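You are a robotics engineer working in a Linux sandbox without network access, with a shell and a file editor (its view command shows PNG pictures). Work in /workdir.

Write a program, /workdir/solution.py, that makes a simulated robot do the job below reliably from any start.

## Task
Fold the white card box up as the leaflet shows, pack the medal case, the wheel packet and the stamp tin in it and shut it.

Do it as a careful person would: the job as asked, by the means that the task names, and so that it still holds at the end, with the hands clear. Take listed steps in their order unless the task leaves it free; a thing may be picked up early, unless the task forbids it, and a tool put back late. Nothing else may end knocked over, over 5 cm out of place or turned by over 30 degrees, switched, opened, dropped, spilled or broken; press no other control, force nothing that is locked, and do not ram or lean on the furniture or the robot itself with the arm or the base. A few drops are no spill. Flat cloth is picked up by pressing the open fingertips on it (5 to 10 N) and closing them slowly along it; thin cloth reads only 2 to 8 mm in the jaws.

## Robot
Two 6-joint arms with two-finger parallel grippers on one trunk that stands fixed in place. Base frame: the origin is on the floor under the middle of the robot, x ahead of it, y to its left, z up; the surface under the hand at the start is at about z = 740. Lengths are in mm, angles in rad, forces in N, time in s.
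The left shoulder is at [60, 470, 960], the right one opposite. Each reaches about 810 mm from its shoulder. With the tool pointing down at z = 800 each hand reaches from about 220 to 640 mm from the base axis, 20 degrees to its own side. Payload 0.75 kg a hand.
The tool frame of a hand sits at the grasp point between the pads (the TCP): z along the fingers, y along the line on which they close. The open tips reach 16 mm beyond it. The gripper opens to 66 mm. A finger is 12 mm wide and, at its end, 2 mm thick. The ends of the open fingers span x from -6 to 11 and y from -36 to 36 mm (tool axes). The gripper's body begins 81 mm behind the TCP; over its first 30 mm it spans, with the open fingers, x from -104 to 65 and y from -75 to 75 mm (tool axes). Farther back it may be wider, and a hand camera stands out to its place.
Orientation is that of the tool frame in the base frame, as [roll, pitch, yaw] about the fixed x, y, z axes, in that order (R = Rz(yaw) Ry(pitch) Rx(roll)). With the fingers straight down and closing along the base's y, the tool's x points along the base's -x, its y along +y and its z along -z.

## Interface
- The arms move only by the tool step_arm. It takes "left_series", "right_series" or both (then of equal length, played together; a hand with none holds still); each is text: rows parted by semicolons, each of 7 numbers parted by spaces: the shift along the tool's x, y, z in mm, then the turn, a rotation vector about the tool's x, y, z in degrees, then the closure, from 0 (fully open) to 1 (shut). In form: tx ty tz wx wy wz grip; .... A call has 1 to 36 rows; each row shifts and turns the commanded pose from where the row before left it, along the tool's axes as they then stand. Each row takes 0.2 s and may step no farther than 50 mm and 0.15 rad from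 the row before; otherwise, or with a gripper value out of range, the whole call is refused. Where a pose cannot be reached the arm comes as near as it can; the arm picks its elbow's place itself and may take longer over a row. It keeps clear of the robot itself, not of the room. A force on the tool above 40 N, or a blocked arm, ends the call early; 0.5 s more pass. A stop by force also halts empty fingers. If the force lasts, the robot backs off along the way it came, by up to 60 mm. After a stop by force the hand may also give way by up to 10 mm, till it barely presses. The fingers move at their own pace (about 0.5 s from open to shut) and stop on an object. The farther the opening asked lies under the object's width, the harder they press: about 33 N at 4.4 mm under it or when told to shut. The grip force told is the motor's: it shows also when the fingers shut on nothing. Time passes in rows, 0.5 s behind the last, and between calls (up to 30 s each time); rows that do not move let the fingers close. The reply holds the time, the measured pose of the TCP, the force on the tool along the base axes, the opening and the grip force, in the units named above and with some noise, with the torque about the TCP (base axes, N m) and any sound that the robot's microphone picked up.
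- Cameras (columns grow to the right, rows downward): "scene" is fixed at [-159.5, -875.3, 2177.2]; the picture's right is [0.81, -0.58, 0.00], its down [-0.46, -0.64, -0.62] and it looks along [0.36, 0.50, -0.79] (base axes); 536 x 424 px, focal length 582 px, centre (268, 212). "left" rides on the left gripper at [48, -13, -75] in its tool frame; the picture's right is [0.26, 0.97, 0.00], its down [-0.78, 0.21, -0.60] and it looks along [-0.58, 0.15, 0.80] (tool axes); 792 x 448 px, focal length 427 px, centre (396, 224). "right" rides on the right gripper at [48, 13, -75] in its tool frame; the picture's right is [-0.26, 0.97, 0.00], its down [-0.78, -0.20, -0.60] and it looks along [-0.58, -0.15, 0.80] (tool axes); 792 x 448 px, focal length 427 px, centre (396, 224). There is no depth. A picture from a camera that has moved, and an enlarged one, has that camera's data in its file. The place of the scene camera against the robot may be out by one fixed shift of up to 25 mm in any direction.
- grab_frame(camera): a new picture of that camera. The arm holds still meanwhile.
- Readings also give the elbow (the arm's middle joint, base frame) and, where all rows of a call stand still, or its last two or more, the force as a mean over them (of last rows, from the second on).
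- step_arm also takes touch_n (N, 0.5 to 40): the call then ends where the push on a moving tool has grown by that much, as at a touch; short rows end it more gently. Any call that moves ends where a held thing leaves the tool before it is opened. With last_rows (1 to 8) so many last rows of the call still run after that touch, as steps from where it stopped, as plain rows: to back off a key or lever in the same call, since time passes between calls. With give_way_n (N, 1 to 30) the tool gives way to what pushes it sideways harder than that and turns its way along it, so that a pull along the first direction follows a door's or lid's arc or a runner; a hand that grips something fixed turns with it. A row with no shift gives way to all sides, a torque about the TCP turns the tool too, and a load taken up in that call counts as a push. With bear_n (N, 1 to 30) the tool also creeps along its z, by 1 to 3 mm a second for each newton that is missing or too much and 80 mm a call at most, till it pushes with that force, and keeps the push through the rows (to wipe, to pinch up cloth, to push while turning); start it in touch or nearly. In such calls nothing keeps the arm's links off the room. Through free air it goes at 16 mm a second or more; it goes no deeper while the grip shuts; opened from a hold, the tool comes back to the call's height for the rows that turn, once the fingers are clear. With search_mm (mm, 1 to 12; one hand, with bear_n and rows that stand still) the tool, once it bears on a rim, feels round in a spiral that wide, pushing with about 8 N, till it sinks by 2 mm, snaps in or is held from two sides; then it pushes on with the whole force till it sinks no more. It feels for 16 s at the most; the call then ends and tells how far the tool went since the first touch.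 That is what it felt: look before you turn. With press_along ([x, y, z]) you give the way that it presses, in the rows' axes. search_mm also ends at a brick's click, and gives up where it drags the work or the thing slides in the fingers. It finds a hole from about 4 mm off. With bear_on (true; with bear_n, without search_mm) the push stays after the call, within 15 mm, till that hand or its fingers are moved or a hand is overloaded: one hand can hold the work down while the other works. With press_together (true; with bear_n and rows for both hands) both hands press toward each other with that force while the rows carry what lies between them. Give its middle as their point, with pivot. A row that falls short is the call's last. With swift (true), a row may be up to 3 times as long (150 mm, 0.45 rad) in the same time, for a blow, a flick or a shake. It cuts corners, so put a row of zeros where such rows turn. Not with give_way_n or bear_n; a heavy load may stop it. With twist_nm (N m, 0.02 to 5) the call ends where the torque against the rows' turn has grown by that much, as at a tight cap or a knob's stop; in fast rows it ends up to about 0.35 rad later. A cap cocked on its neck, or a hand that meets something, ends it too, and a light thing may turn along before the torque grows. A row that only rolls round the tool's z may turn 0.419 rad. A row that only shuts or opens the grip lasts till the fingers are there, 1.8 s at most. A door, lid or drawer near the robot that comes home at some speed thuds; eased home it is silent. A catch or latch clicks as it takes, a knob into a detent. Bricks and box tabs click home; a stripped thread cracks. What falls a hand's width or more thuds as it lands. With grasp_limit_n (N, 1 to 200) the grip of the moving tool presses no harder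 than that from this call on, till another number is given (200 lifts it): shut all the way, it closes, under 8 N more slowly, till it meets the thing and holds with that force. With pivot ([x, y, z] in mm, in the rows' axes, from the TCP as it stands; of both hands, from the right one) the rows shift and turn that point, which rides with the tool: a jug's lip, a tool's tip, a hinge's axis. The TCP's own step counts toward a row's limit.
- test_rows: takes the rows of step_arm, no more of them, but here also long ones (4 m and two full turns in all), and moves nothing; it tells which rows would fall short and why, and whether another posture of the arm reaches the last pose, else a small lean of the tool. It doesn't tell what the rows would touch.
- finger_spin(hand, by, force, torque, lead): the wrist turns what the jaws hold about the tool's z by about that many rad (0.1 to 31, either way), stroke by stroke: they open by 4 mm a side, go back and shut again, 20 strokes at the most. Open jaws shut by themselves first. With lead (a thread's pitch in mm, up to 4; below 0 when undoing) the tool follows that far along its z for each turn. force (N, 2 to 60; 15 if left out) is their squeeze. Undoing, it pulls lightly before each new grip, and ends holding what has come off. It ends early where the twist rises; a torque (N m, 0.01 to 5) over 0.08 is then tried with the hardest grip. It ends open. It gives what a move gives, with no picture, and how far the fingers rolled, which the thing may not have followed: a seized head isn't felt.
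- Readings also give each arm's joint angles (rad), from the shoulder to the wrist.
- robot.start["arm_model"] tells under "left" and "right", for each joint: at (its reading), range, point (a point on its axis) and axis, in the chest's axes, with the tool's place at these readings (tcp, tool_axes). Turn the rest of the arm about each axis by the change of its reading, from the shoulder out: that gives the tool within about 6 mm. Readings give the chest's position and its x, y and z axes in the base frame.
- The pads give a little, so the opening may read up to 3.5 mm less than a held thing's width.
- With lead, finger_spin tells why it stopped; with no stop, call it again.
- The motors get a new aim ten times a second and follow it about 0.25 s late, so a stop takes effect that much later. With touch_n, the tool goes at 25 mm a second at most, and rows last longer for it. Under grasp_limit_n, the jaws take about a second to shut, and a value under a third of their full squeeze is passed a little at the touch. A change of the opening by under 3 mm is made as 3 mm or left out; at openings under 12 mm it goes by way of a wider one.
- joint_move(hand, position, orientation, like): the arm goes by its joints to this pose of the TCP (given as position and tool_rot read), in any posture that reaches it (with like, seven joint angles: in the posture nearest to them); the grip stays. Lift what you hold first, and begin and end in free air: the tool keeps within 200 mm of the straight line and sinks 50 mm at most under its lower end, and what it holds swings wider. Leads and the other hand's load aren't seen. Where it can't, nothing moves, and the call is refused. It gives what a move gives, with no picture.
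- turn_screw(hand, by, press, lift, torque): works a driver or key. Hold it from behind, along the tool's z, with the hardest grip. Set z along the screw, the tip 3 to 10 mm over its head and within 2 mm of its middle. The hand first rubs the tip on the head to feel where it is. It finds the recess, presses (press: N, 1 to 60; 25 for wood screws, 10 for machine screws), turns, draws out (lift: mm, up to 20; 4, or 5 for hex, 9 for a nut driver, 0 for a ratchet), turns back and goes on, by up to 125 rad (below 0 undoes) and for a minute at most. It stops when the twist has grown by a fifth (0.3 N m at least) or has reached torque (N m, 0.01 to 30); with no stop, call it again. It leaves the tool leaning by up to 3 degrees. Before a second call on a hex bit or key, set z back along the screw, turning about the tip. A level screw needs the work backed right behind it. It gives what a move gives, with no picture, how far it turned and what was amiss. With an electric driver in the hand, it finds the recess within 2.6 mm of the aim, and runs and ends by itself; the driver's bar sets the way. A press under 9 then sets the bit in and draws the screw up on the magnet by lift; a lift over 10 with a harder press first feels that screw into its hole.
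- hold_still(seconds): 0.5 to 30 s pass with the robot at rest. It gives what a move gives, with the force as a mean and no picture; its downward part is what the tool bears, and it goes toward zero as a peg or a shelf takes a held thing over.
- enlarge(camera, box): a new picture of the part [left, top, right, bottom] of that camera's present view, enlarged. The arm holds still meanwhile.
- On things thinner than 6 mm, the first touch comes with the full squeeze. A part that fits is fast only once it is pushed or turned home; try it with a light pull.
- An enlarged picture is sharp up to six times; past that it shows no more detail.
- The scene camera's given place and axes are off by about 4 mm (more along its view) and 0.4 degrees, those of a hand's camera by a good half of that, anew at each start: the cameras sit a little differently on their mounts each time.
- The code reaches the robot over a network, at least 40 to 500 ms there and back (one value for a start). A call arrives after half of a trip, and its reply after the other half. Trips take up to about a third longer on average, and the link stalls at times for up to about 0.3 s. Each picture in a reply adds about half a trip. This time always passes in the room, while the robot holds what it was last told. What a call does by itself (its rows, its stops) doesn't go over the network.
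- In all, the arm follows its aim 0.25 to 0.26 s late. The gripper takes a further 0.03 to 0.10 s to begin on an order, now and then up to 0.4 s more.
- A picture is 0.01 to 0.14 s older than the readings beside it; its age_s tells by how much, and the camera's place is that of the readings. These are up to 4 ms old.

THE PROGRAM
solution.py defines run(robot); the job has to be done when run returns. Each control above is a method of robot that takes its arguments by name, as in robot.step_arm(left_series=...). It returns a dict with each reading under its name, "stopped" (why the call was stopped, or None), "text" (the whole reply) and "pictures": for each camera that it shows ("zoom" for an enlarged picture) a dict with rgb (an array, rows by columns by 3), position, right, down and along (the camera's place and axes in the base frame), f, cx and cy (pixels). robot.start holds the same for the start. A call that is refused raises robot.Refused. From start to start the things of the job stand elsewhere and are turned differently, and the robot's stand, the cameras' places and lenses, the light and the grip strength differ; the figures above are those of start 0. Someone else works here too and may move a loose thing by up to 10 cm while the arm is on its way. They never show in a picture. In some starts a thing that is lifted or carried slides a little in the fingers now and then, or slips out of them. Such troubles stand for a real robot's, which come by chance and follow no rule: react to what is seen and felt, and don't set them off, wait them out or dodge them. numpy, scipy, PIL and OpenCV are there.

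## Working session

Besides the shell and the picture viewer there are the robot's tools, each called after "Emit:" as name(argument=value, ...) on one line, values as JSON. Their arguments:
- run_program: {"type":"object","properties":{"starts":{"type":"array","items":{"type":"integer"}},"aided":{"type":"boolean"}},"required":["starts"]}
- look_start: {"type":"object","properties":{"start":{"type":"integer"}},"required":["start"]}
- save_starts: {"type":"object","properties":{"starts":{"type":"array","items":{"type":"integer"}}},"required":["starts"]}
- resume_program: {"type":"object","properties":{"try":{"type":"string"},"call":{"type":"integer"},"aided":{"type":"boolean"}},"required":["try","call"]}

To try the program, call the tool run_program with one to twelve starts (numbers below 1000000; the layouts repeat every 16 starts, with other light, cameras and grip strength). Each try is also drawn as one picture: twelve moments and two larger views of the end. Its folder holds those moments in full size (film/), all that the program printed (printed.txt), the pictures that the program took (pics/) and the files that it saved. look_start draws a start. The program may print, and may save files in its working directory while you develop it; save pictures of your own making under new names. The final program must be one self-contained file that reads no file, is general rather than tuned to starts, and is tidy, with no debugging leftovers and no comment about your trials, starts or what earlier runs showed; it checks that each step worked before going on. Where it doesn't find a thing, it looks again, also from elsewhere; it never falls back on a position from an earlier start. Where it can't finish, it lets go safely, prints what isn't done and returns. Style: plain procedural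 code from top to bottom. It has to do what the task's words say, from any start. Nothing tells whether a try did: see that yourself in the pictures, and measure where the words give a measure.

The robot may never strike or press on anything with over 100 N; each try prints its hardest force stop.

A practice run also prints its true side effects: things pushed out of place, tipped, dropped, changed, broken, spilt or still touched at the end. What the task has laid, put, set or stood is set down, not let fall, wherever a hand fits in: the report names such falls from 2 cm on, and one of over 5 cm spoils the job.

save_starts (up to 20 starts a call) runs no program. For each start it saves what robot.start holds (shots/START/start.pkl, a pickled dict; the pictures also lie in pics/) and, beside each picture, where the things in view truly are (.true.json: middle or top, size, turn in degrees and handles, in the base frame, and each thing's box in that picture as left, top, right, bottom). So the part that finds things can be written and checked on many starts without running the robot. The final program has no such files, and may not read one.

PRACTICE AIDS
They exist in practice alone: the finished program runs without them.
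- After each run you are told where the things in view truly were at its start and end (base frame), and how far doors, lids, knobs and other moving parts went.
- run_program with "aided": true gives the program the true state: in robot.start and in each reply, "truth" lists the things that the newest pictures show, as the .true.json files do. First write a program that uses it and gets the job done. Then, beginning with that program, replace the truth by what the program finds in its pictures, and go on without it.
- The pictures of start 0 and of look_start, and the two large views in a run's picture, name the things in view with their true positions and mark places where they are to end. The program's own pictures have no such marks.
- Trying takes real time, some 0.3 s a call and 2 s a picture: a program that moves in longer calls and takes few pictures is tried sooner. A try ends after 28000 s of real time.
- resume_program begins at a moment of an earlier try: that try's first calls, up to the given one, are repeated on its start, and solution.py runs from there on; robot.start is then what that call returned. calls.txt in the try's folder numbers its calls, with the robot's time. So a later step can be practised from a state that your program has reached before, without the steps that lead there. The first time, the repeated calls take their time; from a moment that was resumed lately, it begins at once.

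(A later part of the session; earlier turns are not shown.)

```bash
cd /workdir/dev; cat a_base.py b_model.py c_vision.py d_motion.py
```

```text
import cv2
import numpy as np
from scipy.optimize import least_squares
from scipy.spatial.transform import Rotation

# ---------------------------------------------------------------- geometry and kinematics

HANDS = ('left', 'right')
SIDE = {'left': 1, 'right': -1}
TABLE = 740.0
TIP = 16.0                                  # the finger tips reach this far beyond the TCP
UPPER, FORE, WRIST = np.hypot(60, 300), 300.0, 200.0
LIMITS = np.array([[-3.0, 3.0], [-1.75, 1.18], [0.3, 3.05], [-2.95, 2.95], [-1.75, 2.1], [-2.9, 2.9]])
UP = np.array([0.0, 0.0, 1.0])

state = {}                                  # everything that is known about the robot and the room


class Trouble(Exception):
    """A step that could not be done."""


def vec(*values):
    return np.array(values, float)


def unit(v):
    return np.asarray(v, float) / np.linalg.norm(v)


def rot_x(a):
    c, s = np.cos(a), np.sin(a)
    return np.array([[1, 0, 0], [0, c, -s], [0, s, c]])


def rot_y(a):
    c, s = np.cos(a), np.sin(a)
    return np.array([[c, 0, s], [0, 1, 0], [-s, 0, c]])


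def rot_z(a):
    c, s = np.cos(a), np.sin(a)
    return np.array([[c, -s, 0], [s, c, 0], [0, 0, 1]])


def rot(v):
    return cv2.Rodrigues(np.asarray(v, float))[0]


def rot_vector(R):
    return Rotation.from_matrix(R).as_rotvec()


def wrap(a):
    return (a + np.pi) % (2 * np.pi) - np.pi


def axes(z, y):
    """Tool axes with the fingers along z, closing as nearly along y as they can."""
    z = unit(z)
    y = unit(y - z * np.dot(y, z))
    return np.column_stack([np.cross(y, z), y, z])


def shoulder(hand):
    return vec(60, 470 * SIDE[hand], 960)


def forward(hand, q):
    """TCP and tool axes for six joint angles."""
    s = SIDE[hand]
    R = rot_z(-s * q[0]) @ rot_y(q[1])
    p = shoulder(hand) + R @ vec(60, 0, 300)
    R = R @ rot_y(q[2] - np.pi / 2)
    p = p + FORE * R[:, 0]
    R = R @ rot_x(-s * q[3]) @ rot_y(q[4]) @ rot_x(-s * q[5])
    return p + WRIST * R[:, 0], R @ rot_y(np.pi / 2)


def inverse(hand, p, R, like=None, strict=True):
    """Joint angles for a pose of the TCP, or None where it is out of reach."""
    s = SIDE[hand]
    w = p - WRIST * R[:, 2] - shoulder(hand)
    d = np.linalg.norm(w)
    if strict and not 150 < d < UPPER + FORE:
        return None
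    turn, lean = np.arctan2(w[1], w[0]), np.arctan2(np.hypot(w[0], w[1]), w[2])
    upper = lean - np.arccos(np.clip((UPPER ** 2 + d * d - FORE ** 2) / (2 * UPPER * d), -1, 1))
    fore = lean + np.arccos(np.clip((FORE ** 2 + d * d - UPPER ** 2) / (2 * FORE * d), -1, 1))
    upper -= np.arctan2(60, 300)
    M = (rot_z(turn) @ rot_y(fore - np.pi / 2)).T @ R @ rot_y(-np.pi / 2)
    both = [vec(-s * turn, upper, fore - upper, -s * np.arctan2(k * M[1, 0], -k * M[2, 0]),
                k * np.arccos(np.clip(M[0, 0], -1, 1)), -s * np.arctan2(k * M[0, 1], k * M[0, 2])) for k in (1, -1)]
    q = both[0] if like is None else min(both, key=lambda q: np.abs(q - like)[3:5].sum())
    return q if not strict or np.all((q > LIMITS[:, 0]) & (q < LIMITS[:, 1])) else None


# ---------------------------------------------------------------- the card blank
# Box frame: origin on the table under the middle of the base, y toward the lid, z up.

CARD = 3.0


def mirrored(outline):
    return [(-x, y) for x, y in outline][::-1]


def symmetric(half):
    return half + mirrored(half)


SIDE_WALL = [(86.6, -78.2), (134.6, -78.2), (134.6, 78.2), (86.6, 78.2)]
FRONT_EAR = [(89.9, -138.6), (122.4, -138.6), (132.4, -118.8), (132.4, -78.2), (89.9, -78.2)]
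BACK_EAR = [(89.9, 78.2), (132.4, 78.2), (132.4, 113.7), (122.4, 133.6), (89.9, 133.6)]
WING = [(81.9, 136.4), (89.5, 137.5), (97.8, 142.8), (105.8, 151.6), (113.8, 163.8), (121.9, 179.8),
        (121.9, 260.6), (81.9, 276.4)]
SLOT = [(29.2, -77.8), (29.2, -73.2), (66.2, -73.2), (66.2, -77.8)]
# name: the panel it hangs on, a point on the crease, the crease's direction, the outline when flat
PANELS = {
    'base': (None, None, None, symmetric([(86.6, -81.5), (86.6, 81.7)])),
    'side+': ('base', (86.6, 0), (0, -1), SIDE_WALL),
    'side-': ('base', (-86.6, 0), (0, 1), mirrored(SIDE_WALL)),
    'front ear+': ('side+', (0, -78.2), (-1, 0), FRONT_EAR),
    'front ear-': ('side-', (0, -78.2), (-1, 0), mirrored(FRONT_EAR)),
    'back ear+': ('side+', (0, 78.2), (1, 0), BACK_EAR),
    'back ear-': ('side-', (0, 78.2), (1, 0), mirrored(BACK_EAR)),
    'front': ('base', (0, -81.5), (-1, 0), symmetric([(88, -129.5), (88, -88.5), (86.3, -81.5)])),
    'top': ('front', (0, -129.5), (-1, 0), symmetric([(83.6, -136.3), (83.6, -129.5)])),
    'inner': ('top', (0, -136.3), (-1, 0), symmetric([(29.6, -182.8), (32.2, -185.8), (63, -185.8), (65.3, -182.8),
                                                      (80.5, -182.8), (83.6, -143), (83.6, -136.3)])),
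    'back': ('base', (0, 81.7), (1, 0), symmetric([(86.5, 81.7), (86.5, 129.7)])),
    'lid': ('back', (0, 129.7), (1, 0), symmetric([(82.6, 129.7), (82.6, 282.8)])),
    'wing+': ('lid', (81.9, 0), (0, -1), WING),
    'wing-': ('lid', (-81.9, 0), (0, 1), mirrored(WING)),
    'flap': ('lid', (0, 282.8), (1, 0), symmetric([(77, 282.8), (65, 322.8)])),
}
NAMES = list(PANELS)


def panel_frames(folds):
    """Rotation and shift of each panel in the box frame, for fold angles in degrees."""
    frames = {}
    for name, (parent, point, direction, _) in PANELS.items():
        if parent is None:
            frames[name] = np.eye(3), vec(0, 0, CARD / 2)
            continue
        R, t = frames[parent]
        a, c = np.radians(folds.get(name, 0.0)), vec(*point, 0)
        Q = rot_x(a * direction[0]) if direction[0] else rot_y(a * direction[1])
        frames[name] = R @ Q, t + R @ (c - Q @ c)
    return frames


def within(outline, points):
    x, y = points[..., 0], points[..., 1]
    result = np.zeros(x.shape, bool)
    for (x0, y0), (x1, y1) in zip(outline, outline[1:] + outline[:1]):
        if y0 != y1:
            result ^= ((y0 > y) != (y1 > y)) & (x < (x1 - x0) * (y - y0) / (y1 - y0) + x0)
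    return result


def edge_samples():
    """Points along all panel edges: panel, place, outward normal, whether cut, whether beside a slit."""
    rows = []
    for index, name in enumerate(NAMES):
        for outline in [PANELS[name][3]] + ([SLOT, mirrored(SLOT)] if name == 'base' else []):
            for a, b in zip(np.array(outline), np.array(outline[1:] + outline[:1])):
                length = np.linalg.norm(b - a)
                d, count = (b - a) / length, int((length - 2) / 4)
                rows += [[index, *(a + d * (1 + (k + 0.5) / count * (length - 2))), 0, d[1], -d[0], 0]
                         for k in range(count)]
    rows = np.array(rows)
    place, normal = rows[:, 1:4], rows[:, 4:]
    joined = np.any([within(p[3], place + normal) for p in PANELS.values()], axis=0)
    slit = np.any([within(p[3], place + 6 * normal) for p in PANELS.values()], axis=0)
    cut = ~joined | within(SLOT, np.c_[np.abs((place + normal)[:, 0]), (place + normal)[:, 1]])
    return rows[:, 0].astype(int), place, normal, cut, slit


EDGE_PANEL, EDGE_PLACE, EDGE_NORMAL, EDGE_CUT, EDGE_SLIT = edge_samples()


def box_frame(box):
    """Rotation and origin of the box frame for a box at (x, y, yaw)."""
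    return rot_z(box[2]), vec(box[0], box[1], TABLE)


# ---------------------------------------------------------------- cameras


def project(camera, points):
    place, R, f, cx, cy = camera
    d = (points - place) @ R
    depth = np.maximum(d[..., 2], 1.0)
    return np.stack([cx - 0.5 + f * d[..., 0] / depth, cy - 0.5 + f * d[..., 1] / depth], -1)


def sample(image, uv):
    return cv2.remap(image, uv[..., 0].astype('f4'), uv[..., 1].astype('f4'), cv2.INTER_LINEAR)


def read_pose(hand):
    reply = state['reply']
    return (vec(*reply[hand + '_position']), Rotation.from_euler('xyz', reply[hand + '_tool_rot']).as_matrix())


def read_joints(hand):
    coarse = np.delete(state['reply'][hand + '_joint angles'], 2)
    return inverse(hand, *read_pose(hand), like=coarse, strict=False)


def take_view(name, window=None):
    """A new picture, with what is needed to work out where it was taken from."""
    robot = state['robot']
    if window is None:
        picture = robot.grab_frame(camera=name)['pictures'][name]
    else:
        picture = robot.enlarge(camera=name, box=window)['pictures']['zoom']
    rgb = cv2.GaussianBlur(picture['rgb'].astype('f4'), (0, 0), 0.8)
    R = Rotation.from_matrix(np.column_stack([picture['right'], picture['down'], picture['along']])).as_matrix()
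    view = {'name': name, 'rgb': rgb, 'lens': (picture['f'], picture['cx'], picture['cy']),
            'place': vec(*picture['position']), 'axes': R}
    if name in HANDS:
        p, T = read_pose(name)
        view.update(joints=read_joints(name), place=T.T @ (view['place'] - p), axes=T.T @ R)
    bright = cv2.morphologyEx(rgb.max(2), cv2.MORPH_CLOSE, np.ones((9, 9)))
    view['clear'] = cv2.erode((bright > 0.42 * np.percentile(bright, 85)).astype('f4'), np.ones((3, 3)))
    return view


def weight_loads(q):
    """About the torques (N m) that the arm's weight puts on the shoulder, the elbow and the wrist."""
    wrist = 0.6 * np.sin(q[1] + q[2] + q[4] * np.cos(q[3]))
    elbow = 3.3 * np.sin(q[1] + q[2]) + wrist
    return 5.5 * np.sin(q[1] + 0.2) + elbow, elbow, wrist


def joint_error(q, errors):
    """What to add to the joint readings: a fixed offset each, and a sag that grows with the load."""
    top, elbow, wrist = weight_loads(q)
    return errors[6:12] + vec(0, errors[12] * (top - 7), errors[13] * (elbow - 3), 0, errors[14] * wrist, 0)


def view_camera(view, errors=None):
    """The camera of a view, corrected by the errors of its mount and of the arm's joint readings."""
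    errors = state['errors'][view['name']] if errors is None else errors
    place, R = view['place'] + errors[:3], rot(errors[3:6]) @ view['axes']
    if view['name'] in HANDS:
        p, T = forward(view['name'], view['joints'] + joint_error(view['joints'], errors))
        place, R = p + T @ place, T @ R
    return (place, R) + view['lens']


def whiteness(view):
    """+1 on white card, -1 on the wooden table, 0 where the robot hides both."""
    rgb, clear = view['rgb'], view['clear']
    ratio = (rgb[..., 2] + 5) / (rgb[..., 0] + 5)
    seen = ratio[(clear > 0) & (ratio < 1.25)]
    limit = np.clip(np.mean(np.percentile(seen, [8, 92])), 0.55, 0.75) if seen.size else 0.65
    return np.clip((ratio - limit) * 8, -1, 1).astype('f4') * clear


def table_grid(step):
    y, x = np.meshgrid(np.arange(-760, 760, step), np.arange(60, 860, step))
    return np.stack([x, y, np.full(x.shape, TABLE + CARD)], -1).astype(float)


def search_blank(view):
    """Best match of the flat blank's outline anywhere on the table: (x, y, yaw) and its score."""
    step, half = 4.0, 76
    grid = table_grid(step)
    image = np.pad(sample(whiteness(view), project(view_camera(view), grid)), half)
    best, middle = (-1.0, None), vec(0, 68, 0)
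    for yaw in np.radians(np.arange(0, 360, 3)):
        shape = np.zeros((2 * half + 1, 2 * half + 1), 'u1')
        for panel in PANELS.values():
            corners = (np.pad(panel[3], ((0, 0), (0, 1))) - middle) @ rot_z(yaw).T
            cv2.fillPoly(shape, [np.round((corners[:, 1::-1] / step + half) * 16).astype('i4')], 1, shift=4)
        ring = np.ones((7, 7), 'u1')
        template = 2.0 * shape - cv2.dilate(shape, ring) - 0.85 * cv2.erode(shape, ring)
        score = cv2.matchTemplate(image, template.astype('f4'), cv2.TM_CCORR) / np.abs(template).sum()
        at = np.unravel_index(score.argmax(), score.shape)
        if score[at] > best[0]:
            best = score[at], vec(*(grid[at] - rot_z(yaw) @ middle)[:2], wrap(yaw))
    return best[1], best[0]


def match_edges(view, camera, points, outward, along, reach):
    """Look across each edge point for the step from card to something darker."""
    uv = project(camera, points)
    t = project(camera, points + along) - uv
    n = np.c_[t[:, 1], -t[:, 0]] / (np.linalg.norm(t, axis=1)[:, None] + 1e-9)
    n *= np.sign(((project(camera, points + outward) - uv) * n).sum(1))[:, None]
    s = np.arange(-reach - 2, reach + 2.1, 0.5)
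    lines = uv[:, None] + s[:, None] * n[:, None]
    blue, clear = sample(view['rgb'][..., 2], lines), sample(view['clear'], lines) > 0.99
    fall = (blue[:, :-2] - blue[:, 2:]) * clear[:, :-2] * clear[:, 2:]
    k, i = np.clip(fall.argmax(1), 1, fall.shape[1] - 2), np.arange(len(uv))
    a, b, c = fall[i, k - 1], fall[i, k], fall[i, k + 1]
    offset = s[k + 1] + 0.5 * np.clip(0.5 * (a - c) / (a - 2 * b + c - 1e-6), -1, 1)
    found = (b > 6) & (a > 0) & (c > 0) & (np.abs(offset) < reach + 0.5)
    return uv + offset[:, None] * n, n, found


def match_flat(view, box, swing):
    """Tie the flat blank's outline to a view whose aim may be off by swing (rad); None if that fails."""
    R, origin = box_frame(box)
    local = EDGE_PLACE[EDGE_CUT] + CARD * UP
    points, outward, open_edge = local @ R.T + origin, EDGE_NORMAL[EDGE_CUT] @ R.T, ~EDGE_SLIT[EDGE_CUT]
    place, A, *lens = view_camera(view)
    white = cv2.GaussianBlur(whiteness(view), (0, 0), 2.5)
    tilts = np.arange(-swing, swing + 1e-6, 5 / lens[0])
    best = (-1e9, None)
    for roll in np.arange(-round(swing / 0.04), round(swing / 0.04) + 1) * 0.04:
        turns = np.array([A @ vec(a, b, roll) for a in tilts for b in tilts])
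        aims = Rotation.from_rotvec(turns).as_matrix() @ A
        score = sum(sign * sample(white, project((place, aims, *lens), (points - 4 * sign * outward)[open_edge])).sum(1)
                    for sign in (1, -1))
        if score.max() > best[0]:
            best = score.max(), turns[score.argmax()]

    def camera(x):
        return (place + x[:3], rot(x[3:] / 200) @ A, *lens)

    x = np.r_[0, 0, 0, best[1] * 200]
    for reach in (20, 14, 10, 6, 4, 3, 3):
        uv, n, found = match_edges(view, camera(x), points, outward, np.cross(UP, outward), reach)
        found &= open_edge | (reach < 8)
        if found.sum() < 60:
            return None
        fit = least_squares(lambda x: np.r_[((project(camera(x), points[found]) - uv[found]) * n[found]).sum(1),
                                            0.02 * x[:3]], x, loss='cauchy', f_scale=max(0.5, reach / 6))
        x = fit.x
    good = np.flatnonzero(found)[np.abs(fit.fun[:-3]) < 1.2]
    if len(good) < max(60, 0.85 * found.sum()):
        return None
    tie = {key: view[key] for key in view if key not in ('rgb', 'clear')}
    tie.update(points=local[good], uv=uv[good], normals=n[good])
    return tie


ERROR_SPREAD = np.r_[2.5, 2.5, 2.5, np.radians([0.2, 0.2, 0.2, 1.0, 0.3, 0.4, 1.5, 1.5, 4.0, 0.1, 0.1, 0.3])]
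SCENE_SPREAD = np.r_[15, 15, 15, np.radians([0.5, 0.5, 0.5])]


def adjust(ties):
    """Solve for the blank's place and the errors of all cameras and joints; gives each tie's misfit in pixels."""
    scale = np.r_[50, 50, 0.2, SCENE_SPREAD, ERROR_SPREAD, ERROR_SPREAD]

    def unpack(x):
        x = x * scale
        return state['box'] + x[:3], {'scene': x[3:9], 'left': x[9:24], 'right': x[24:]}

    def misfits(x):
        box, errors = unpack(x)
        R, origin = box_frame(box)
        return [((project(view_camera(t, errors[t['name']]), t['points'] @ R.T + origin) - t['uv'])
                 * t['normals']).sum(1) for t in ties]

    x = np.r_[0, 0, 0, state['errors']['scene'], state['errors']['left'], state['errors']['right']] / scale
    fit = least_squares(lambda x: np.concatenate([m * np.sqrt(40 / len(m)) for m in misfits(x)] + [x]), x,
                        loss='soft_l1')
    result = [np.sqrt(np.mean(m ** 2)) for m in misfits(fit.x)]
    state['box'], state['errors'] = unpack(fit.x)
    return result


# ---------------------------------------------------------------- moving

# How far each joint comes to rest from its command, after moving up and after moving down.
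LAG_RISING = np.radians([-0.08, 0.40, 0.03, -0.30, -0.17, -0.10])
LAG_FALLING = np.radians([0.08, 0.70, 0.75, 0.13, 0.18, 0.15])
LAG_PER_LOAD = np.radians([0, 0.21, 0, 0, 0, 0])      # more after moving down, for each N m at the shoulder
STIFFNESS = vec(72, 265, 240, 70, 70, 20) * 1000      # of the joints, in N mm a radian
NO_PUSH = np.zeros(3)


def joints_now(hand):
    q = read_joints(hand)
    return q + joint_error(q, state['errors'][hand])


def pose_now(hand):
    return forward(hand, joints_now(hand))


def pose_aimed(hand):
    return forward(hand, state['aim'][hand])


def give(hand, q, push):
    """How far the joints give when the finger tips push with this force."""
    tips = [p + TIP * R[:, 2] for p, R in (forward(hand, q + d) for d in np.vstack([np.zeros(6), 1e-4 * np.eye(6)]))]
    return (np.array(tips[1:]) - tips[0]) / 1e-4 @ push / STIFFNESS


def closure(opening):
    return float(np.clip(1 - opening / 66.0, 0, 1))


def take_over(hand):
    """Carry on from where the hand is, its command being its reading."""
    state['command'][hand] = read_pose(hand)
    state['aim'][hand] = joints_now(hand)
    state['lag'][hand] = np.zeros(6)
    state['trim'][hand] = np.zeros(6)
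    state['push'][hand] = NO_PUSH


def anchor(hand):
    """Make the hand's command known, by ordering it to where it is."""
    take_over(hand)
    reply = state['reply']
    state['reply'] = state['robot'].joint_move(hand=hand, position=list(reply[hand + '_position']),
                                               orientation=list(reply[hand + '_tool_rot']),
                                               like=list(reply[hand + '_joint angles']))


def play(paths, **options):
    """Run paths of (true joint angles, opening, push), one entry a row; gives the reason of a stop, or None."""
    count = max(len(path) for path in paths.values())
    for first in range(0, count, 36):
        series, after = {}, {}
        for hand, path in paths.items():
            (p, R), aim, lag, rows = state['command'][hand], state['aim'][hand], state['lag'][hand], []
            for k in range(first, min(first + 36, count)):
                q, opening, push = path[min(k, len(path) - 1)]
                if np.any(q != aim):
                    lag = np.clip(lag - 4 * (q - aim), LAG_RISING, LAG_FALLING + LAG_PER_LOAD * weight_loads(q)[0])
                off = joint_error(q, state['errors'][hand]) + lag + state['trim'][hand]
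                p1, R1 = forward(hand, q - off + give(hand, q, push))
                rows.append(np.r_[R.T @ (p1 - p), np.degrees(rot_vector(R.T @ R1)), closure(opening)])
                p, R, aim = p1, R1, q
            series[hand + '_series'] = '; '.join(' '.join('%.3f' % v for v in row) for row in rows)
            after[hand] = dict(command=(p, R), aim=aim, lag=lag, opening=opening, push=push)
        state['reply'] = state['robot'].step_arm(**series, **options)
        for hand in paths:
            for key, value in after[hand].items():
                state[key][hand] = value
        stopped = state['reply']['stopped']
        if stopped:
            for hand in paths:
                take_over(hand)
            return stopped
    return None


def straight_path(hand, poses, step=8.0, start=None):
    """Rows through poses (TCP, axes, opening, push) along straight lines, step mm a row."""
    q, opening, push = start or (state['aim'][hand], state['opening'][hand], state['push'][hand])
    path = []
    for p1, R1, opening1, push1 in poses:
        p0, R0 = forward(hand, q)
        turn = rot_vector(R0.T @ R1)
        count = int(np.ceil(max(np.linalg.norm(p1 - p0) / step, np.linalg.norm(turn) / min(0.11, step / 70),
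                                np.linalg.norm(push1 - push) / 4, 0.5)))
        for s in np.arange(1, count + 1) / count:
            q1 = inverse(hand, p0 + s * (p1 - p0), R0 @ rot(s * turn), like=q)
            if q1 is None or np.abs(q1 - q).max() > 0.6:
                raise Trouble('the %s hand cannot reach %s' % (hand, np.round(p1)))
            q = q1
            path.append((q, opening + s * (opening1 - opening), push + s * (push1 - push)))
        opening, push = opening1, push1
    return path


def swing_path(hand, goal, opening=None, start=None):
    """Rows that go to the joint angles goal, all joints together."""
    q, opening0, _ = start or (state['aim'][hand], state['opening'][hand], NO_PUSH)
    opening = opening0 if opening is None else opening
    for count in range(1, 200):
        qs = [q + (goal - q) * k / count for k in range(count + 1)]
        poses = [forward(hand, each) for each in qs]
        if all(np.linalg.norm(b[0] - a[0]) < 30 and np.trace(a[1].T @ b[1]) > 1 + 2 * np.cos(0.11)
               for a, b in zip(poses, poses[1:])):
            break
    return [(each, opening, NO_PUSH) for each in qs[1:]]


def move(hand, *poses, step=8.0, **options):
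    return play({hand: straight_path(hand, poses, step)}, **options)


def trim(*hands):
    """Allow from now on for how far these hands, which touch nothing, have come to rest from their aim."""
    for hand in hands:
        state['trim'][hand] = np.clip(state['trim'][hand] + joints_now(hand) - state['aim'][hand], -0.02, 0.02)


def park_joints(hand):
    return inverse(hand, vec(330, 450 * SIDE[hand], 1010), axes(-UP, vec(0, 1, 0)))


def begin(robot):
    state.update(robot=robot, reply=robot.start, command={}, aim={}, lag={}, trim={}, opening={}, push={},
                 errors={'scene': np.zeros(6), 'left': np.zeros(15), 'right': np.zeros(15)})
    for hand in HANDS:
        state['opening'][hand] = 66.0
        anchor(hand)


# ---------------------------------------------------------------- finding the blank and calibrating on it


def camera_pose(hand, target, distance, heading, tilt, roll):
    """Tool pose that aims the hand's camera at target; the fingers lean by tilt toward heading."""
    R = rot_z(heading) @ rot_y(-tilt) @ rot_z(roll) @ axes(-UP, vec(0, 1, 0))
    s = SIDE[hand]
    return target - R @ (distance * vec(-0.58, 0.15 * s, 0.80) + vec(48, -13 * s, -75)), R


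def zoomed_scene(centre, radius):
    """An enlarged scene picture of the space round centre."""
    view = state['scene']
    corners = centre + radius * np.array([[x, y, z] for x in (-1, 1) for y in (-1, 1) for z in (0, 0.3)])
    uv = project(view_camera(view), corners)
    height, width = view['rgb'].shape[:2]
    low, high = np.maximum(uv.min(0), 0), np.minimum(uv.max(0), [width, height])
    return take_view('scene', [int(v) for v in (*low, *high)])


def calibrate():
    play({hand: swing_path(hand, park_joints(hand)) for hand in HANDS})
    state['scene'] = take_view('scene')
    state['box'], score = search_blank(state['scene'])
    print('blank', state['box'], score)
    R, origin = box_frame(state['box'])
    ties = [match_flat(zoomed_scene(origin + R @ vec(0, 68, 0), 230), state['box'], 0.008)]
    ties = [t for t in ties if t]
    rng = np.random.default_rng(0)
    for hand in HANDS:
        taken = []
        for _ in range(7):
            R, origin = box_frame(state['box'])
            options = []
            for _ in range(400):
                target = origin + R @ vec(rng.uniform(-40, 40), rng.uniform(-60, 200), 0)
                p, T = camera_pose(hand, target, rng.uniform(260, 400), rng.uniform(-np.pi, np.pi),
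                                   rng.uniform(0, 0.8), rng.uniform(-np.pi, np.pi))
                q = inverse(hand, p, T)
                if q is not None and 0.35 < q[4] and abs(q[3]) < 1.2 and abs(q[5]) < 2.3 and p[2] > 880 \
                        and 270 < p[0] < 470 and SIDE[hand] * p[1] > -150 and (T @ vec(-0.58, 0, 0.8))[2] < -0.72:
                    options.append(q)
            reference = taken or [park_joints(hand)]
            spread = [min(np.linalg.norm((q - o) * [2, 2, 2, 1.5, 1.5, 0.7]) for o in reference) for q in options]
            goal = options[int(np.argmax(spread) if taken else np.argmin(spread))]
            taken.append(goal)
            play({hand: swing_path(hand, goal)})
            state['reply'] = state['robot'].hold_still(seconds=0.5)
            known = sum(t['name'] == hand for t in ties)
            tie = match_flat(take_view(hand), state['box'], 0.16 if known < 2 else 0.06)
            if tie:
                ties.append(tie)
                print(hand, len(tie['uv']), np.round(adjust(ties), 2))
                state['aim'] = {each: joints_now(each) for each in HANDS}
            else:
                print(hand, 'no match')
        play({hand: swing_path(hand, park_joints(hand))})
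    state['ties'] = ties
    print('box', state['box'][:2], np.degrees(state['box'][2]))
    for k, e in state['errors'].items():
        print(k, e[:3], np.degrees(e[3:]))
```

```bash
cd /workdir/dev; cat e_box.py f_fold.py dbg.py dry.py mk.sh sheet.py
```

```text
# ---------------------------------------------------------------- choosing postures that reach and keep clear

X, Y = vec(1, 0, 0), vec(0, 1, 0)
# The hand as balls (x, y, z, radius) in the tool frame; a finger's y counts from its pad.
PALM = np.array([[x, y, -83, 21] for x in (-21, 21) for y in (-59, -20, 20, 59)]
                + [[46, 0, -80, 24], [-62, 0, -113, 27], [-88, 0, -113, 27],
                   [0, 0, -125, 44], [0, 0, -165, 38], [0, 0, -200, 42]], float)
FINGER = np.array([[x, y, z, y] for xs, y, z in (((-3, 7), 6, -2), ((-7, 8), 8.5, -14), ((-9, 9), 11, -28),
                                                   ((-8, 8), 14, -46)) for x in xs], float)
PLATFORM = np.array([[-400, -600, 783], [175, 600, 833]], float)
GOODS = {'wheel packet': (95, 40, 20), 'stamp tin': (75, 46, 18), 'medal case': (54, 54, 20)}


def lean(degrees, heading):
    """The way the fingers point when they lean from straight down toward the level direction heading."""
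    a = np.radians(degrees)
    return np.sin(a) * heading - np.cos(a) * UP


def level(degrees):
    return vec(np.cos(np.radians(degrees)), np.sin(np.radians(degrees)), 0)


def at(tip, T, opening=0.0, push=NO_PUSH):
    """Pose with the middle between the finger tips at tip and tool axes T, all in the box frame."""
    R, origin = box_frame(state['box'])
    return origin + R @ (tip - TIP * T[:, 2]), R @ T, opening, R @ push


def pad_at(point, T, facing, opening, push=NO_PUSH):
    """Pose with the lowest corner of the pad that looks along facing at point."""
    corner = 3.5 - 5.5 * np.clip(T[2, 0] / 0.05, -1, 1)
    return at(point + np.sign(facing @ T[:, 1]) * opening / 2 * T[:, 1] - corner * T[:, 0], T, opening, push)


def balls(hand, q, opening):
    """The arm from the elbow on as balls (x, y, z, radius) in the base frame; the fingers come last."""
    p, R = forward(hand, q)
    finger = FINGER + [0, opening / 2, 0, 0]
    local = np.vstack([PALM, finger, finger * [1, -1, 1, 1]])
    elbow = shoulder(hand) + rot_z(-SIDE[hand] * q[0]) @ rot_y(q[1]) @ vec(60, 0, 300)
    arm = np.linspace(elbow, p - WRIST * R[:, 2], 6)[:-1]
    return np.vstack([np.c_[arm, np.full(5, 42.0)], np.c_[p + local[:, :3] @ R.T, local[:, 3]]])


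def block_gap(points, low, high):
    """Distance of points from a block."""
    return np.linalg.norm(np.maximum(np.maximum(low - points, points - high), 0), axis=-1)


def card_blocks(folds):
    """Each panel as a block in the base frame: its axes, its origin and two opposite corners."""
    R, origin = box_frame(state['box'])
    return {name: (R @ Q, origin + R @ t, np.r_[np.min(PANELS[name][3], 0), -CARD / 2],
                   np.r_[np.max(PANELS[name][3], 0), CARD / 2]) for name, (Q, t) in panel_frames(folds).items()}


def room_blocks():
    """The leaflet and the goods that lie about, as blocks."""
    blocks = [(rot_z(place[2]), vec(*place[:2], TABLE), -vec(*GOODS[name][:2], 0) / 2, vec(*GOODS[name]) / [2, 2, 1])
              for name, place in state['goods'].items()]
    return blocks + state['leaflet']


def tightness(body, card, other=None):
    """How many mm are lacking for the balls of an arm to be well clear of everything."""
    points, radii, solid = body[:, :3], body[:, 3], len(body) - 2 * len(FINGER)
    lack = [24 - np.min(block_gap(points, *PLATFORM) - radii), 12 - np.min((points[:, 2] - radii)[:solid] - TABLE)]
    for Q, t, low, high in card:
        gap = block_gap((points - t) @ Q, low, high) - radii
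        lack += [8 - gap[:solid].min(), -2 - gap[solid:].min()]
    for Q, t, low, high in room_blocks():
        lack.append((12 if high[2] > 50 else 4) - np.min(block_gap((points - t) @ Q, low, high) - radii))
    if other is not None:
        lack.append(22 - np.min(np.linalg.norm(points[:, None] - other[:, :3], axis=2) - radii[:, None] - other[:, 3]))
    return max(0.0, *lack)


def strain(q):
    """A cost for joints near their ends, an arm at full stretch and a wrist that is nearly straight."""
    margin = np.minimum(q - LIMITS[:, 0], LIMITS[:, 1] - q).min()
    return 60 * max(0, 0.25 - margin) + 30 * max(0, 0.85 - q[2]) + 60 * max(0, 0.4 - q[4]) \
        + 4 * max(0, abs(q[3]) - 1.3) + 0.3 * abs(q[5])


def judge(hand, steps, other=None, bound=np.inf):
    """Cost of a series of (pose, blocks of card) for a hand, and the balls that it sweeps."""
    cost, swept, q = 0.0, [], None
    for (p, R, opening, _), card in steps:
        before, q = q, inverse(hand, p, R, like=q)
        if q is None or (before is not None and np.abs(q - before).max() > 2.0):
            return np.inf, None
        swept.append(balls(hand, q, opening))
        cost = max(cost, strain(q) + 2 * tightness(swept[-1], card, other))
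        if cost >= bound:
            return np.inf, None
    return cost, np.vstack(swept)


def choose(hand, options, steps_of, other=None):
    """The best of the options (price, option): its cost, the option and the balls that it sweeps."""
    best = (np.inf, None, None)
    for price, option in sorted(options, key=lambda each: each[0]):
        if price >= best[0]:
            break
        cost, swept = judge(hand, steps_of(option), other, best[0] - price)
        if price + cost < best[0]:
            best = price + cost, option, swept
    return best


def other_hand(hand):
    return HANDS[1 - HANDS.index(hand)]


def standing(folds, but=()):
    """Blocks of the panels that stand off the table."""
    frames = panel_frames(folds)
    return [block for name, block in card_blocks(folds).items()
            if name not in but and (frames[name][0][2, 2] < 0.99 or frames[name][1][2] > 12 + CARD)]


def hold_pose(grip, height=CARD, push=NO_PUSH):
    spot, T = grip
    return at(spot + height * UP - (3.5 - 5.5 * np.clip(T[2, 0] / 0.05, -1, 1)) * T[:, 0], T, 56.0, push)


def hold_options(spots):
    return [(price + 0.04 * tilt, (spot, axes(lean(tilt, level(heading)), roll * level(heading + 90))))
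            for price, spot in spots for tilt in (10, 25, 40) for heading in range(0, 360, 30) for roll in (1, -1)]


def choose_hold(hand, spots, card, other):
    """How a hand can press the card to the table with both finger tips; spots are (price, place)."""
    return choose(hand, hold_options(spots), lambda grip: [(hold_pose(grip), card), (hold_pose(grip, 70), card)], other)


def both(step=3.0, **poses):
    """Move both hands at once, each through its own poses."""
    return play({hand: straight_path(hand, each, step) for hand, each in poses.items()})


def carried(pose, box, push=NO_PUSH):
    """A pose as it would be if the box took the hand along to the place box."""
    (R0, origin0), (R1, origin1) = box_frame(state['box']), box_frame(box)
    return origin1 + R1 @ R0.T @ (pose[0] - origin0), R1 @ R0.T @ pose[1], pose[2], pose[3] + push


def slide(goal, spots):
    """Press on the card with one hand and slide it to the place goal."""
    start, card = state['box'], standing(state['folds'])
    way = np.r_[(goal - start)[:2], wrap(goal[2] - start[2])]
    plans = [(*choose(hand, hold_options(spots), lambda grip: [
        (hold_pose(grip, 70), card), (hold_pose(grip), card), (carried(hold_pose(grip), start + way / 2), []),
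        (carried(hold_pose(grip), goal), []), (carried(hold_pose(grip, 70), goal), [])]), hand) for hand in HANDS]
    cost, grip, _, hand = min(plans, key=lambda plan: plan[0])
    print('slide', hand, cost, grip[0], grip[1][:, 2])
    go(hand, hold_pose(grip, 90))
    move(hand, hold_pose(grip, 10))
    trim(hand)
    move(hand, hold_pose(grip), hold_pose(grip, CARD, -9 * UP), step=3)
    (p0, R0), pressed = pose_now(hand), hold_pose(grip, CARD, -9 * UP)
    drag = 4 * np.r_[way[:2], 0] / max(10, np.linalg.norm(way[:2]))
    move(hand, *[carried(pressed, start + way * s, drag) for s in np.linspace(0.1, 1, 10)], step=6)
    p1, R1 = pose_now(hand)
    turn = rot_vector(R1 @ R0.T)[2]
    tips0, tips1 = p0 + TIP * R0[:, 2], p1 + TIP * R1[:, 2]
    state['box'] = np.r_[(tips1 + rot_z(turn) @ (box_frame(start)[1] - tips0))[:2], wrap(start[2] + turn)]
    move(hand, hold_pose(grip, CARD, -4 * UP), hold_pose(grip), hold_pose(grip, 90))


# ---------------------------------------------------------------- folding


def crease(name):
    """A flat panel's crease: a point on it, the way across the panel, the way along it, and the panel's length."""
    _, point, direction, outline = PANELS[name]
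    along = vec(*direction, 0)
    across = np.cross(UP, along)
    return vec(*point, CARD / 2), across, along, np.max((np.array(outline) - point) @ across[:2])


def outside(name, degrees, radius, shift):
    """A point on the outer face of a panel that hangs on a flat one, and the way in which the face moves there."""
    point, across, along, _ = crease(name)
    a = np.radians(degrees)
    radial, inward = np.cos(a) * across + np.sin(a) * UP, np.cos(a) * UP - np.sin(a) * across
    return point + shift * along + radius * radial - CARD / 2 * inward, radial, inward


def plan_raise(name, shifts, spots, folds, tilt=6):
    """The hands and their postures for raising a panel by its edge while the other hand holds the card down."""
    point, across, along, length = crease(name)
    stages = [(a, standing({**folds, name: a}, but=[name])) for a in (0, 50, 95, 140)]
    best = (np.inf,)
    for hand in HANDS:
        for price, shift in shifts:
            Q = rot(np.radians(tilt) * np.cross(UP, across))
            options = [(price + 0.08 * abs(side), axes(Q @ lean(side, along), roll * Q @ across))
                       for side in range(-45, 46, 9) for roll in (1, -1)]
            cost, T, swept = choose(hand, options, lambda T: [
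                (pad_at(outside(name, a, length, shift)[0] + 2 * UP, T, -across, 30.0), card) for a, card in stages])
            if cost < best[0]:
                aligned = [(0.2 * max(0, abs((spot - point) @ along - shift) - 15), spot) for spot in spots]
                extra, grip, _ = choose_hold(other_hand(hand), aligned, standing({**folds, name: 140}), swept)
                best = min(best, (cost + extra, hand, shift, T, grip), key=lambda each: each[0])
    return best


# Points on the edges of the shut fingers, from the middle of their tips.
SHUT = np.array([[np.interp(d, (0, 18, 42, 60), x), side * np.interp(d, (0, 18, 42, 60), (2, 12, 22, 28)), -d]
                 for x in ((-2, -9, -20, -22), (9, 13, 20, 22)) for side in (-1, 1) for d in range(0, 61, 3)])


def poke(folds, name, spot, T, face=-1):
    """Where the shut finger tips are when they touch a panel at spot, on its outer (-1) or inner face.

    Gives the place of the tips, the way into the face and the point of the panel that is really touched."""
    Q, t = panel_frames(folds)[name]
    fingers = vec(*spot, 0) + SHUT @ T.T @ Q
    depth = np.where(within(PANELS[name][3], fingers), -face * fingers[:, 2], -np.inf)
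    return Q @ vec(*spot, face * (CARD / 2 + depth.max())) + t, -face * Q[:, 2], fingers[depth.argmax(), :2]


def plan_push(name, angles, targets, spots, folds, face=-1):
    """The hands and their postures for pushing a panel through these angles with shut finger tips."""
    stages = [({**folds, name: a}, standing({**folds, name: a}, but=[name])) for a in angles]
    best = (np.inf,)
    for hand in HANDS:
        for target in targets:
            options = []
            for tilt, heading, turn in np.ndindex(3, 12, 8):
                T = axes(lean(15 + 14 * tilt, level(30 * heading)), level(45 * turn))
                pokes = [poke(each, name, target, T, face) for each, _ in stages]
                astray = [np.linalg.norm(touched - target) for _, _, touched in pokes]
                options.append((0.3 * max(astray) + 0.3 * astray[-1] + tilt, (T, pokes)))
            cost, choice, swept = choose(hand, options, lambda option: [
                (at(tip, option[0]), card) for (tip, _, _), (_, card) in zip(option[1], stages)])
            if cost < best[0]:
                T, pokes = choice
                point, inward, _ = pokes[len(pokes) // 2]
                aligned = [(0.1 * max(0, abs(np.cross(inward, spot - point)[2]) - 15), spot) for spot in spots]
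                card = standing(stages[0][0]) + standing(stages[-1][0])
                extra, grip, _ = choose_hold(other_hand(hand), aligned, card, swept)
                best = min(best, (cost + extra, hand, target, T, grip), key=lambda each: each[0])
    return best


import pickle, base64, time
np.set_printoptions(precision=2, suppress=True, linewidth=200)
SHORT={'left side':'side-','right side':'side+','left front ear':'front ear-','right front ear':'front ear+','left back ear':'back ear-','right back ear':'back ear+','front wall':'front','wall top':'top','inner wall':'inner','back wall':'back','lid':'lid','left lid wing':'wing-','right lid wing':'wing+','lid flap':'flap'}
_calls=[0]
def truth():
    f={};b=None
    for t in state['reply'].get('truth',[]):
        if t['name']=='white card box': b=t
        elif 'now' in t: f[SHORT[t['name'][15:]]]=t['now']
    state.setdefault('seen',{}).update(f)
    return b,f
def say(tag,*hands):
    b,f=truth(); r=state['reply']; s='[%s] t=%.0f '%(tag,r['clock'])
    R,o=box_frame(state['box'])
    for h in hands:
        p,T=pose_now(h); pa,_=pose_aimed(h)
        s+='%s tip %s err %s F %s op %.0f sq %.0f| '%(h[0],np.round(R.T@(p+TIP*T[:,2]-o),1),np.round(R.T@(p-pa),1),np.round(R.T@r[h+'_ft_force']),r[h+'_opening'],r[h+'_finger_force'])
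    if b: s+='box %s %s tilt %s '%([int(v) for v in b['centre']],int(b['yaw']),b['tilt'])
    s+=' '.join('%s=%d'%(k,round(v)) for k,v in sorted(f.items()) if abs(v)>=1)
    for l in r['text'].split('\n'):
        if 'sound' in l or 'heard' in l or 'click' in l: s+=' SOUND '+l
    if r['stopped']: s+=' STOP '+r['stopped']
    print(s)
def save(tag):
    d={k:v for k,v in state.items() if k not in('robot','reply')}
    if 'scene' in d: d['scene']={k:(v if k not in('rgb','clear') else np.zeros(v.shape[:2],bool)) for k,v in d['scene'].items()}
    d['clock']=state['reply']['clock']
    pickle.dump(d,open('state_%s.pkl'%tag,'wb')); print('saved',tag,state['reply']['clock'])
def load(robot):
    import zlib
    state.update(pickle.loads(zlib.decompress(base64.b64decode(STATE)))); state['robot']=robot; state['reply']=robot.start; state.setdefault('push',{h:NO_PUSH for h in HANDS}); state.setdefault('goods',{}); state.setdefault('trim',{h:np.zeros(6) for h in HANDS}); state.setdefault('folds',{}); state.setdefault('leaflet',[(rot_z(0.127)@rot_y(0.26),vec(615,-35,740),vec(0,-200,0),vec(30,200,300))])
    if 'left_position' not in robot.start: state['reply']=robot.hold_still(seconds=0.5)
def go(hand,pose,**o):
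    q=inverse(hand,pose[0],pose[1]); assert q is not None,('unreachable',hand,pose[0])
    return play({hand:swing_path(hand,q,pose[2])},**o)
def snap(radius=170,c=(0,0,0)):
    R,o=box_frame(state['box']); return zoomed_scene(o+R@vec(*c),radius)
def still(t=0.5): state['reply']=state['robot'].hold_still(seconds=t)
def angles(tag,*h):
    if 'truth' in state['reply']: pass
    r=state['robot'].grab_frame(camera='scene'); still(); say(tag,*h)
LOG=[]
_play=play
def play(paths,**o):
    s=_play(paths,**o); r=state['reply']
    if s: print('  !stop t=%.0f'%r['clock'],s,[(h[0],boxF(h)) for h in paths])
    for l in r['text'].split('\n'):
        if any(w in l for w in('short','body','sound','heard','click')): print('  !t=%.0f'%r['clock'],l[:200])
    if not s:
        for h in paths:
            q=read_joints(h); LOG.append((h,q,inverse(h,*state['command'][h],like=q,strict=False),vec(*r[h+'_ft_force']),vec(*r[h+'_ft_torque'])))
    return s
def savelog(): pickle.dump(LOG,open('log.pkl','wb'))
def tipb(h,finger=0):
    R,o=box_frame(state['box']); p,T=pose_now(h); return R.T@(p+TIP*T[:,2]+finger*state['reply'][h+'_opening']/2*T[:,1]-o)
def tpoint(name,x,y):
    Q,t=panel_frames(truth()[1])[name]; return Q@vec(x,y,-1.5)+t
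def boxF(h): return np.round(rot_z(-state['box'][2])@state['reply'][h+'_ft_force']).astype(int)
def true_box():
    b,f=truth(); return np.array(b['centre'][:2]),b['yaw']

def cheat():
    """take box pose and folds from the truth"""
    play({h:swing_path(h,park_joints(h)) for h in HANDS}); r=state['robot'].grab_frame(camera='scene'); state['reply']['truth']=r['truth']
    b,f=truth(); state['folds']={**state['folds'],**state['seen'],**f}; state['seen']={}
    for t in state['reply']['truth']:
        n=SHORT.get(t['name'][15:],'')
        if 'ear' in n and 'side'+n[-1] not in f and abs(t['now'])<20: print('  (side%s~%.0f)'%(n[-1],np.degrees(np.arcsin(min(1,(t['centre'][2]-741.5)/24.5)))),end='')
    if b is not None:
        new=vec(*b['centre'][:2],np.radians(b['yaw']))
        lid=[t for t in state['reply']['truth'] if t['name']=='white card box lid']
        if lid and abs(state['folds'].get('back',0))<45:
            d=vec(*lid[0]['centre'][:2])-new[:2]; new[2]=wrap(np.arctan2(d[1],d[0])-np.pi/2)
        new=new+state.setdefault('offset',state['box']-new if not state['folds'].get('side+') else vec(1.3,-5.4,-0.010))
        if np.abs((new-state['box'])*[1,1,200]).max()>1.3: state['box']=new
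    print('  box',np.round(state['box'][:2]),round(np.degrees(state['box'][2])),' '.join('%s=%.0f'%kv for kv in sorted(state['folds'].items()) if abs(kv[1])>.9))
def err(h):
    R,o=box_frame(state['box']); p,T=pose_now(h); pa,Ta=pose_aimed(h); return np.round(R.T@(p+TIP*T[:,2]-pa-TIP*Ta[:,2]),1)
def ff(*names): f=truth()[1]; return '/'.join('%.0f'%f[n] if n in f else '?' for n in names)
W=('front','top','inner'); E=('side+','side-','front ear+','front ear-')
def opn(h): return '%.1f/%.0fN'%(state['reply'][h+'_opening'],state['reply'][h+'_finger_force'])
import sys,runpy,numpy as np,io,contextlib
from scipy.spatial.transform import Rotation as Ro
g=runpy.run_path('/workdir/solution.py'); G=g['run'].__globals__; state=G['state']
class Fake:
    class Refused(Exception): pass
    def __init__(s): s.start={}; s.t=0; s.pose=None
    def rep(s):
        if s.pose is None: s.pose={h:[state['command'][h][0].copy(),state['command'][h][1].copy(),state['opening'][h]] for h in('left','right')}
        r={'clock':s.t,'stopped':None,'text':'','truth':[{'name':'white card box','centre':[*state['box'][:2],0],'yaw':np.degrees(state['box'][2]),'tilt':0}]}
        for h,(p,R,o) in s.pose.items():
            q=G['inverse'](h,p,R,like=state['aim'][h],strict=False)
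            r.update({h+'_position':list(p),h+'_tool_rot':list(Ro.from_matrix(R).as_euler('xyz')),h+'_ft_force':np.zeros(3),h+'_ft_torque':np.zeros(3),h+'_opening':o,h+'_finger_force':0,h+'_joint angles':list(np.insert(q,2,0))})
        return r
    def hold_still(s,seconds): s.t+=seconds; return s.rep()
    def step_arm(s,**k):
        s.rep()
        for h in('left','right'):
            if h+'_series' in k:
                rows=np.array([[float(v) for v in r.split()] for r in k[h+'_series'].split(';')])
                assert len(rows)<=36 and np.linalg.norm(rows[:,:3],axis=1).max()<=50 and np.radians(np.linalg.norm(rows[:,3:6],axis=1)).max()<=.15,'refused'
                for r in rows:
                    p,R,_=s.pose[h]; s.pose[h]=[p+R@r[:3],R@G['rot'](np.radians(r[3:6])),66*(1-r[6])]
        s.t+=.2*len(rows)+.5
        return s.rep()
    def grab_frame(s,camera,box=None):
        p={'rgb':np.zeros((20,20,3),'u1'),'position':[0,0,2000],'right':[1,0,0],'down':[0,-1,0],'along':[0,0,-1],'f':500,'cx':10,'cy':10}
        return {'pictures':{camera:p,'zoom':p},'truth':[]}
    enlarge=grab_frame
import os; os.chdir('/tmp')
out=io.StringIO()
try:
    with contextlib.redirect_stdout(out): g['run'](Fake())
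    print('dry ok', state['reply']['clock'])
except Exception as e:
    import traceback; print(out.getvalue()[-400:]); print(''.join(traceback.format_exc().splitlines(True)[-9:]))
if len(sys.argv)>1: print(out.getvalue())
#!/bin/bash
# usage: mk.sh EXP.py [run_dir_prefix state_tag]
cd /workdir/dev; cat a_base.py b_model.py c_vision.py d_motion.py $(ls e_*.py f_*.py g_*.py 2>/dev/null) dbg.py > L.py
cp L.py ../solution.py
if [ -n "$2" ]; then python3 - "$2" "$3" >> ../solution.py <<'P'
import sys,glob,base64,zlib,pickle
d=glob.glob('/workdir/runs/'+sys.argv[1]+'*')[0]; b=open(d+'/state_%s.pkl'%sys.argv[2],'rb').read()
print('STATE=%r'%base64.b64encode(zlib.compress(b)).decode())
t=pickle.loads(b)['clock']
c=[l.split() for l in open(d+'/calls.txt')]; c=[l for l in c if len(l)>3 and l[3] in('step_arm','hold_still','joint_move')]
m=min(c,key=lambda l:abs(float(l[1])-t)); print('resume',d.split('/')[-1],m,t,file=sys.stderr)
P
fi
cat "$1" >> ../solution.py; python3 -m py_compile ../solution.py
import sys,glob
from PIL import Image, ImageDraw
# usage: sheet.py RUNPREFIX pattern [cols] [width] [indices]
d=sorted(glob.glob('/workdir/runs/'+sys.argv[1]+'*'))[0]
fs=sorted(glob.glob(d+'/pics/*'+sys.argv[2]+'*.png'))
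cols=int(sys.argv[3]) if len(sys.argv)>3 else 2; w=int(sys.argv[4]) if len(sys.argv)>4 else 600
if len(sys.argv)>5: fs=eval('fs['+sys.argv[5]+']') if ':' in sys.argv[5] else [fs[int(i)] for i in sys.argv[5].split(',')]
ims=[Image.open(f).convert('RGB') for f in fs]; ims=[i.resize((w,int(i.height*w/i.width)),Image.LANCZOS) for i in ims]
h=max(i.height for i in ims); S=Image.new('RGB',(cols*w,h*((len(ims)+cols-1)//cols)))
for k,i in enumerate(ims):
    ImageDraw.Draw(i).text((4,4),fs[k].split('/')[-1],fill=(255,255,0)); S.paste(i,(k%cols*w,k//cols*h))
S.save('/workdir/pics/s.png'); print(len(ims),S.size)
```

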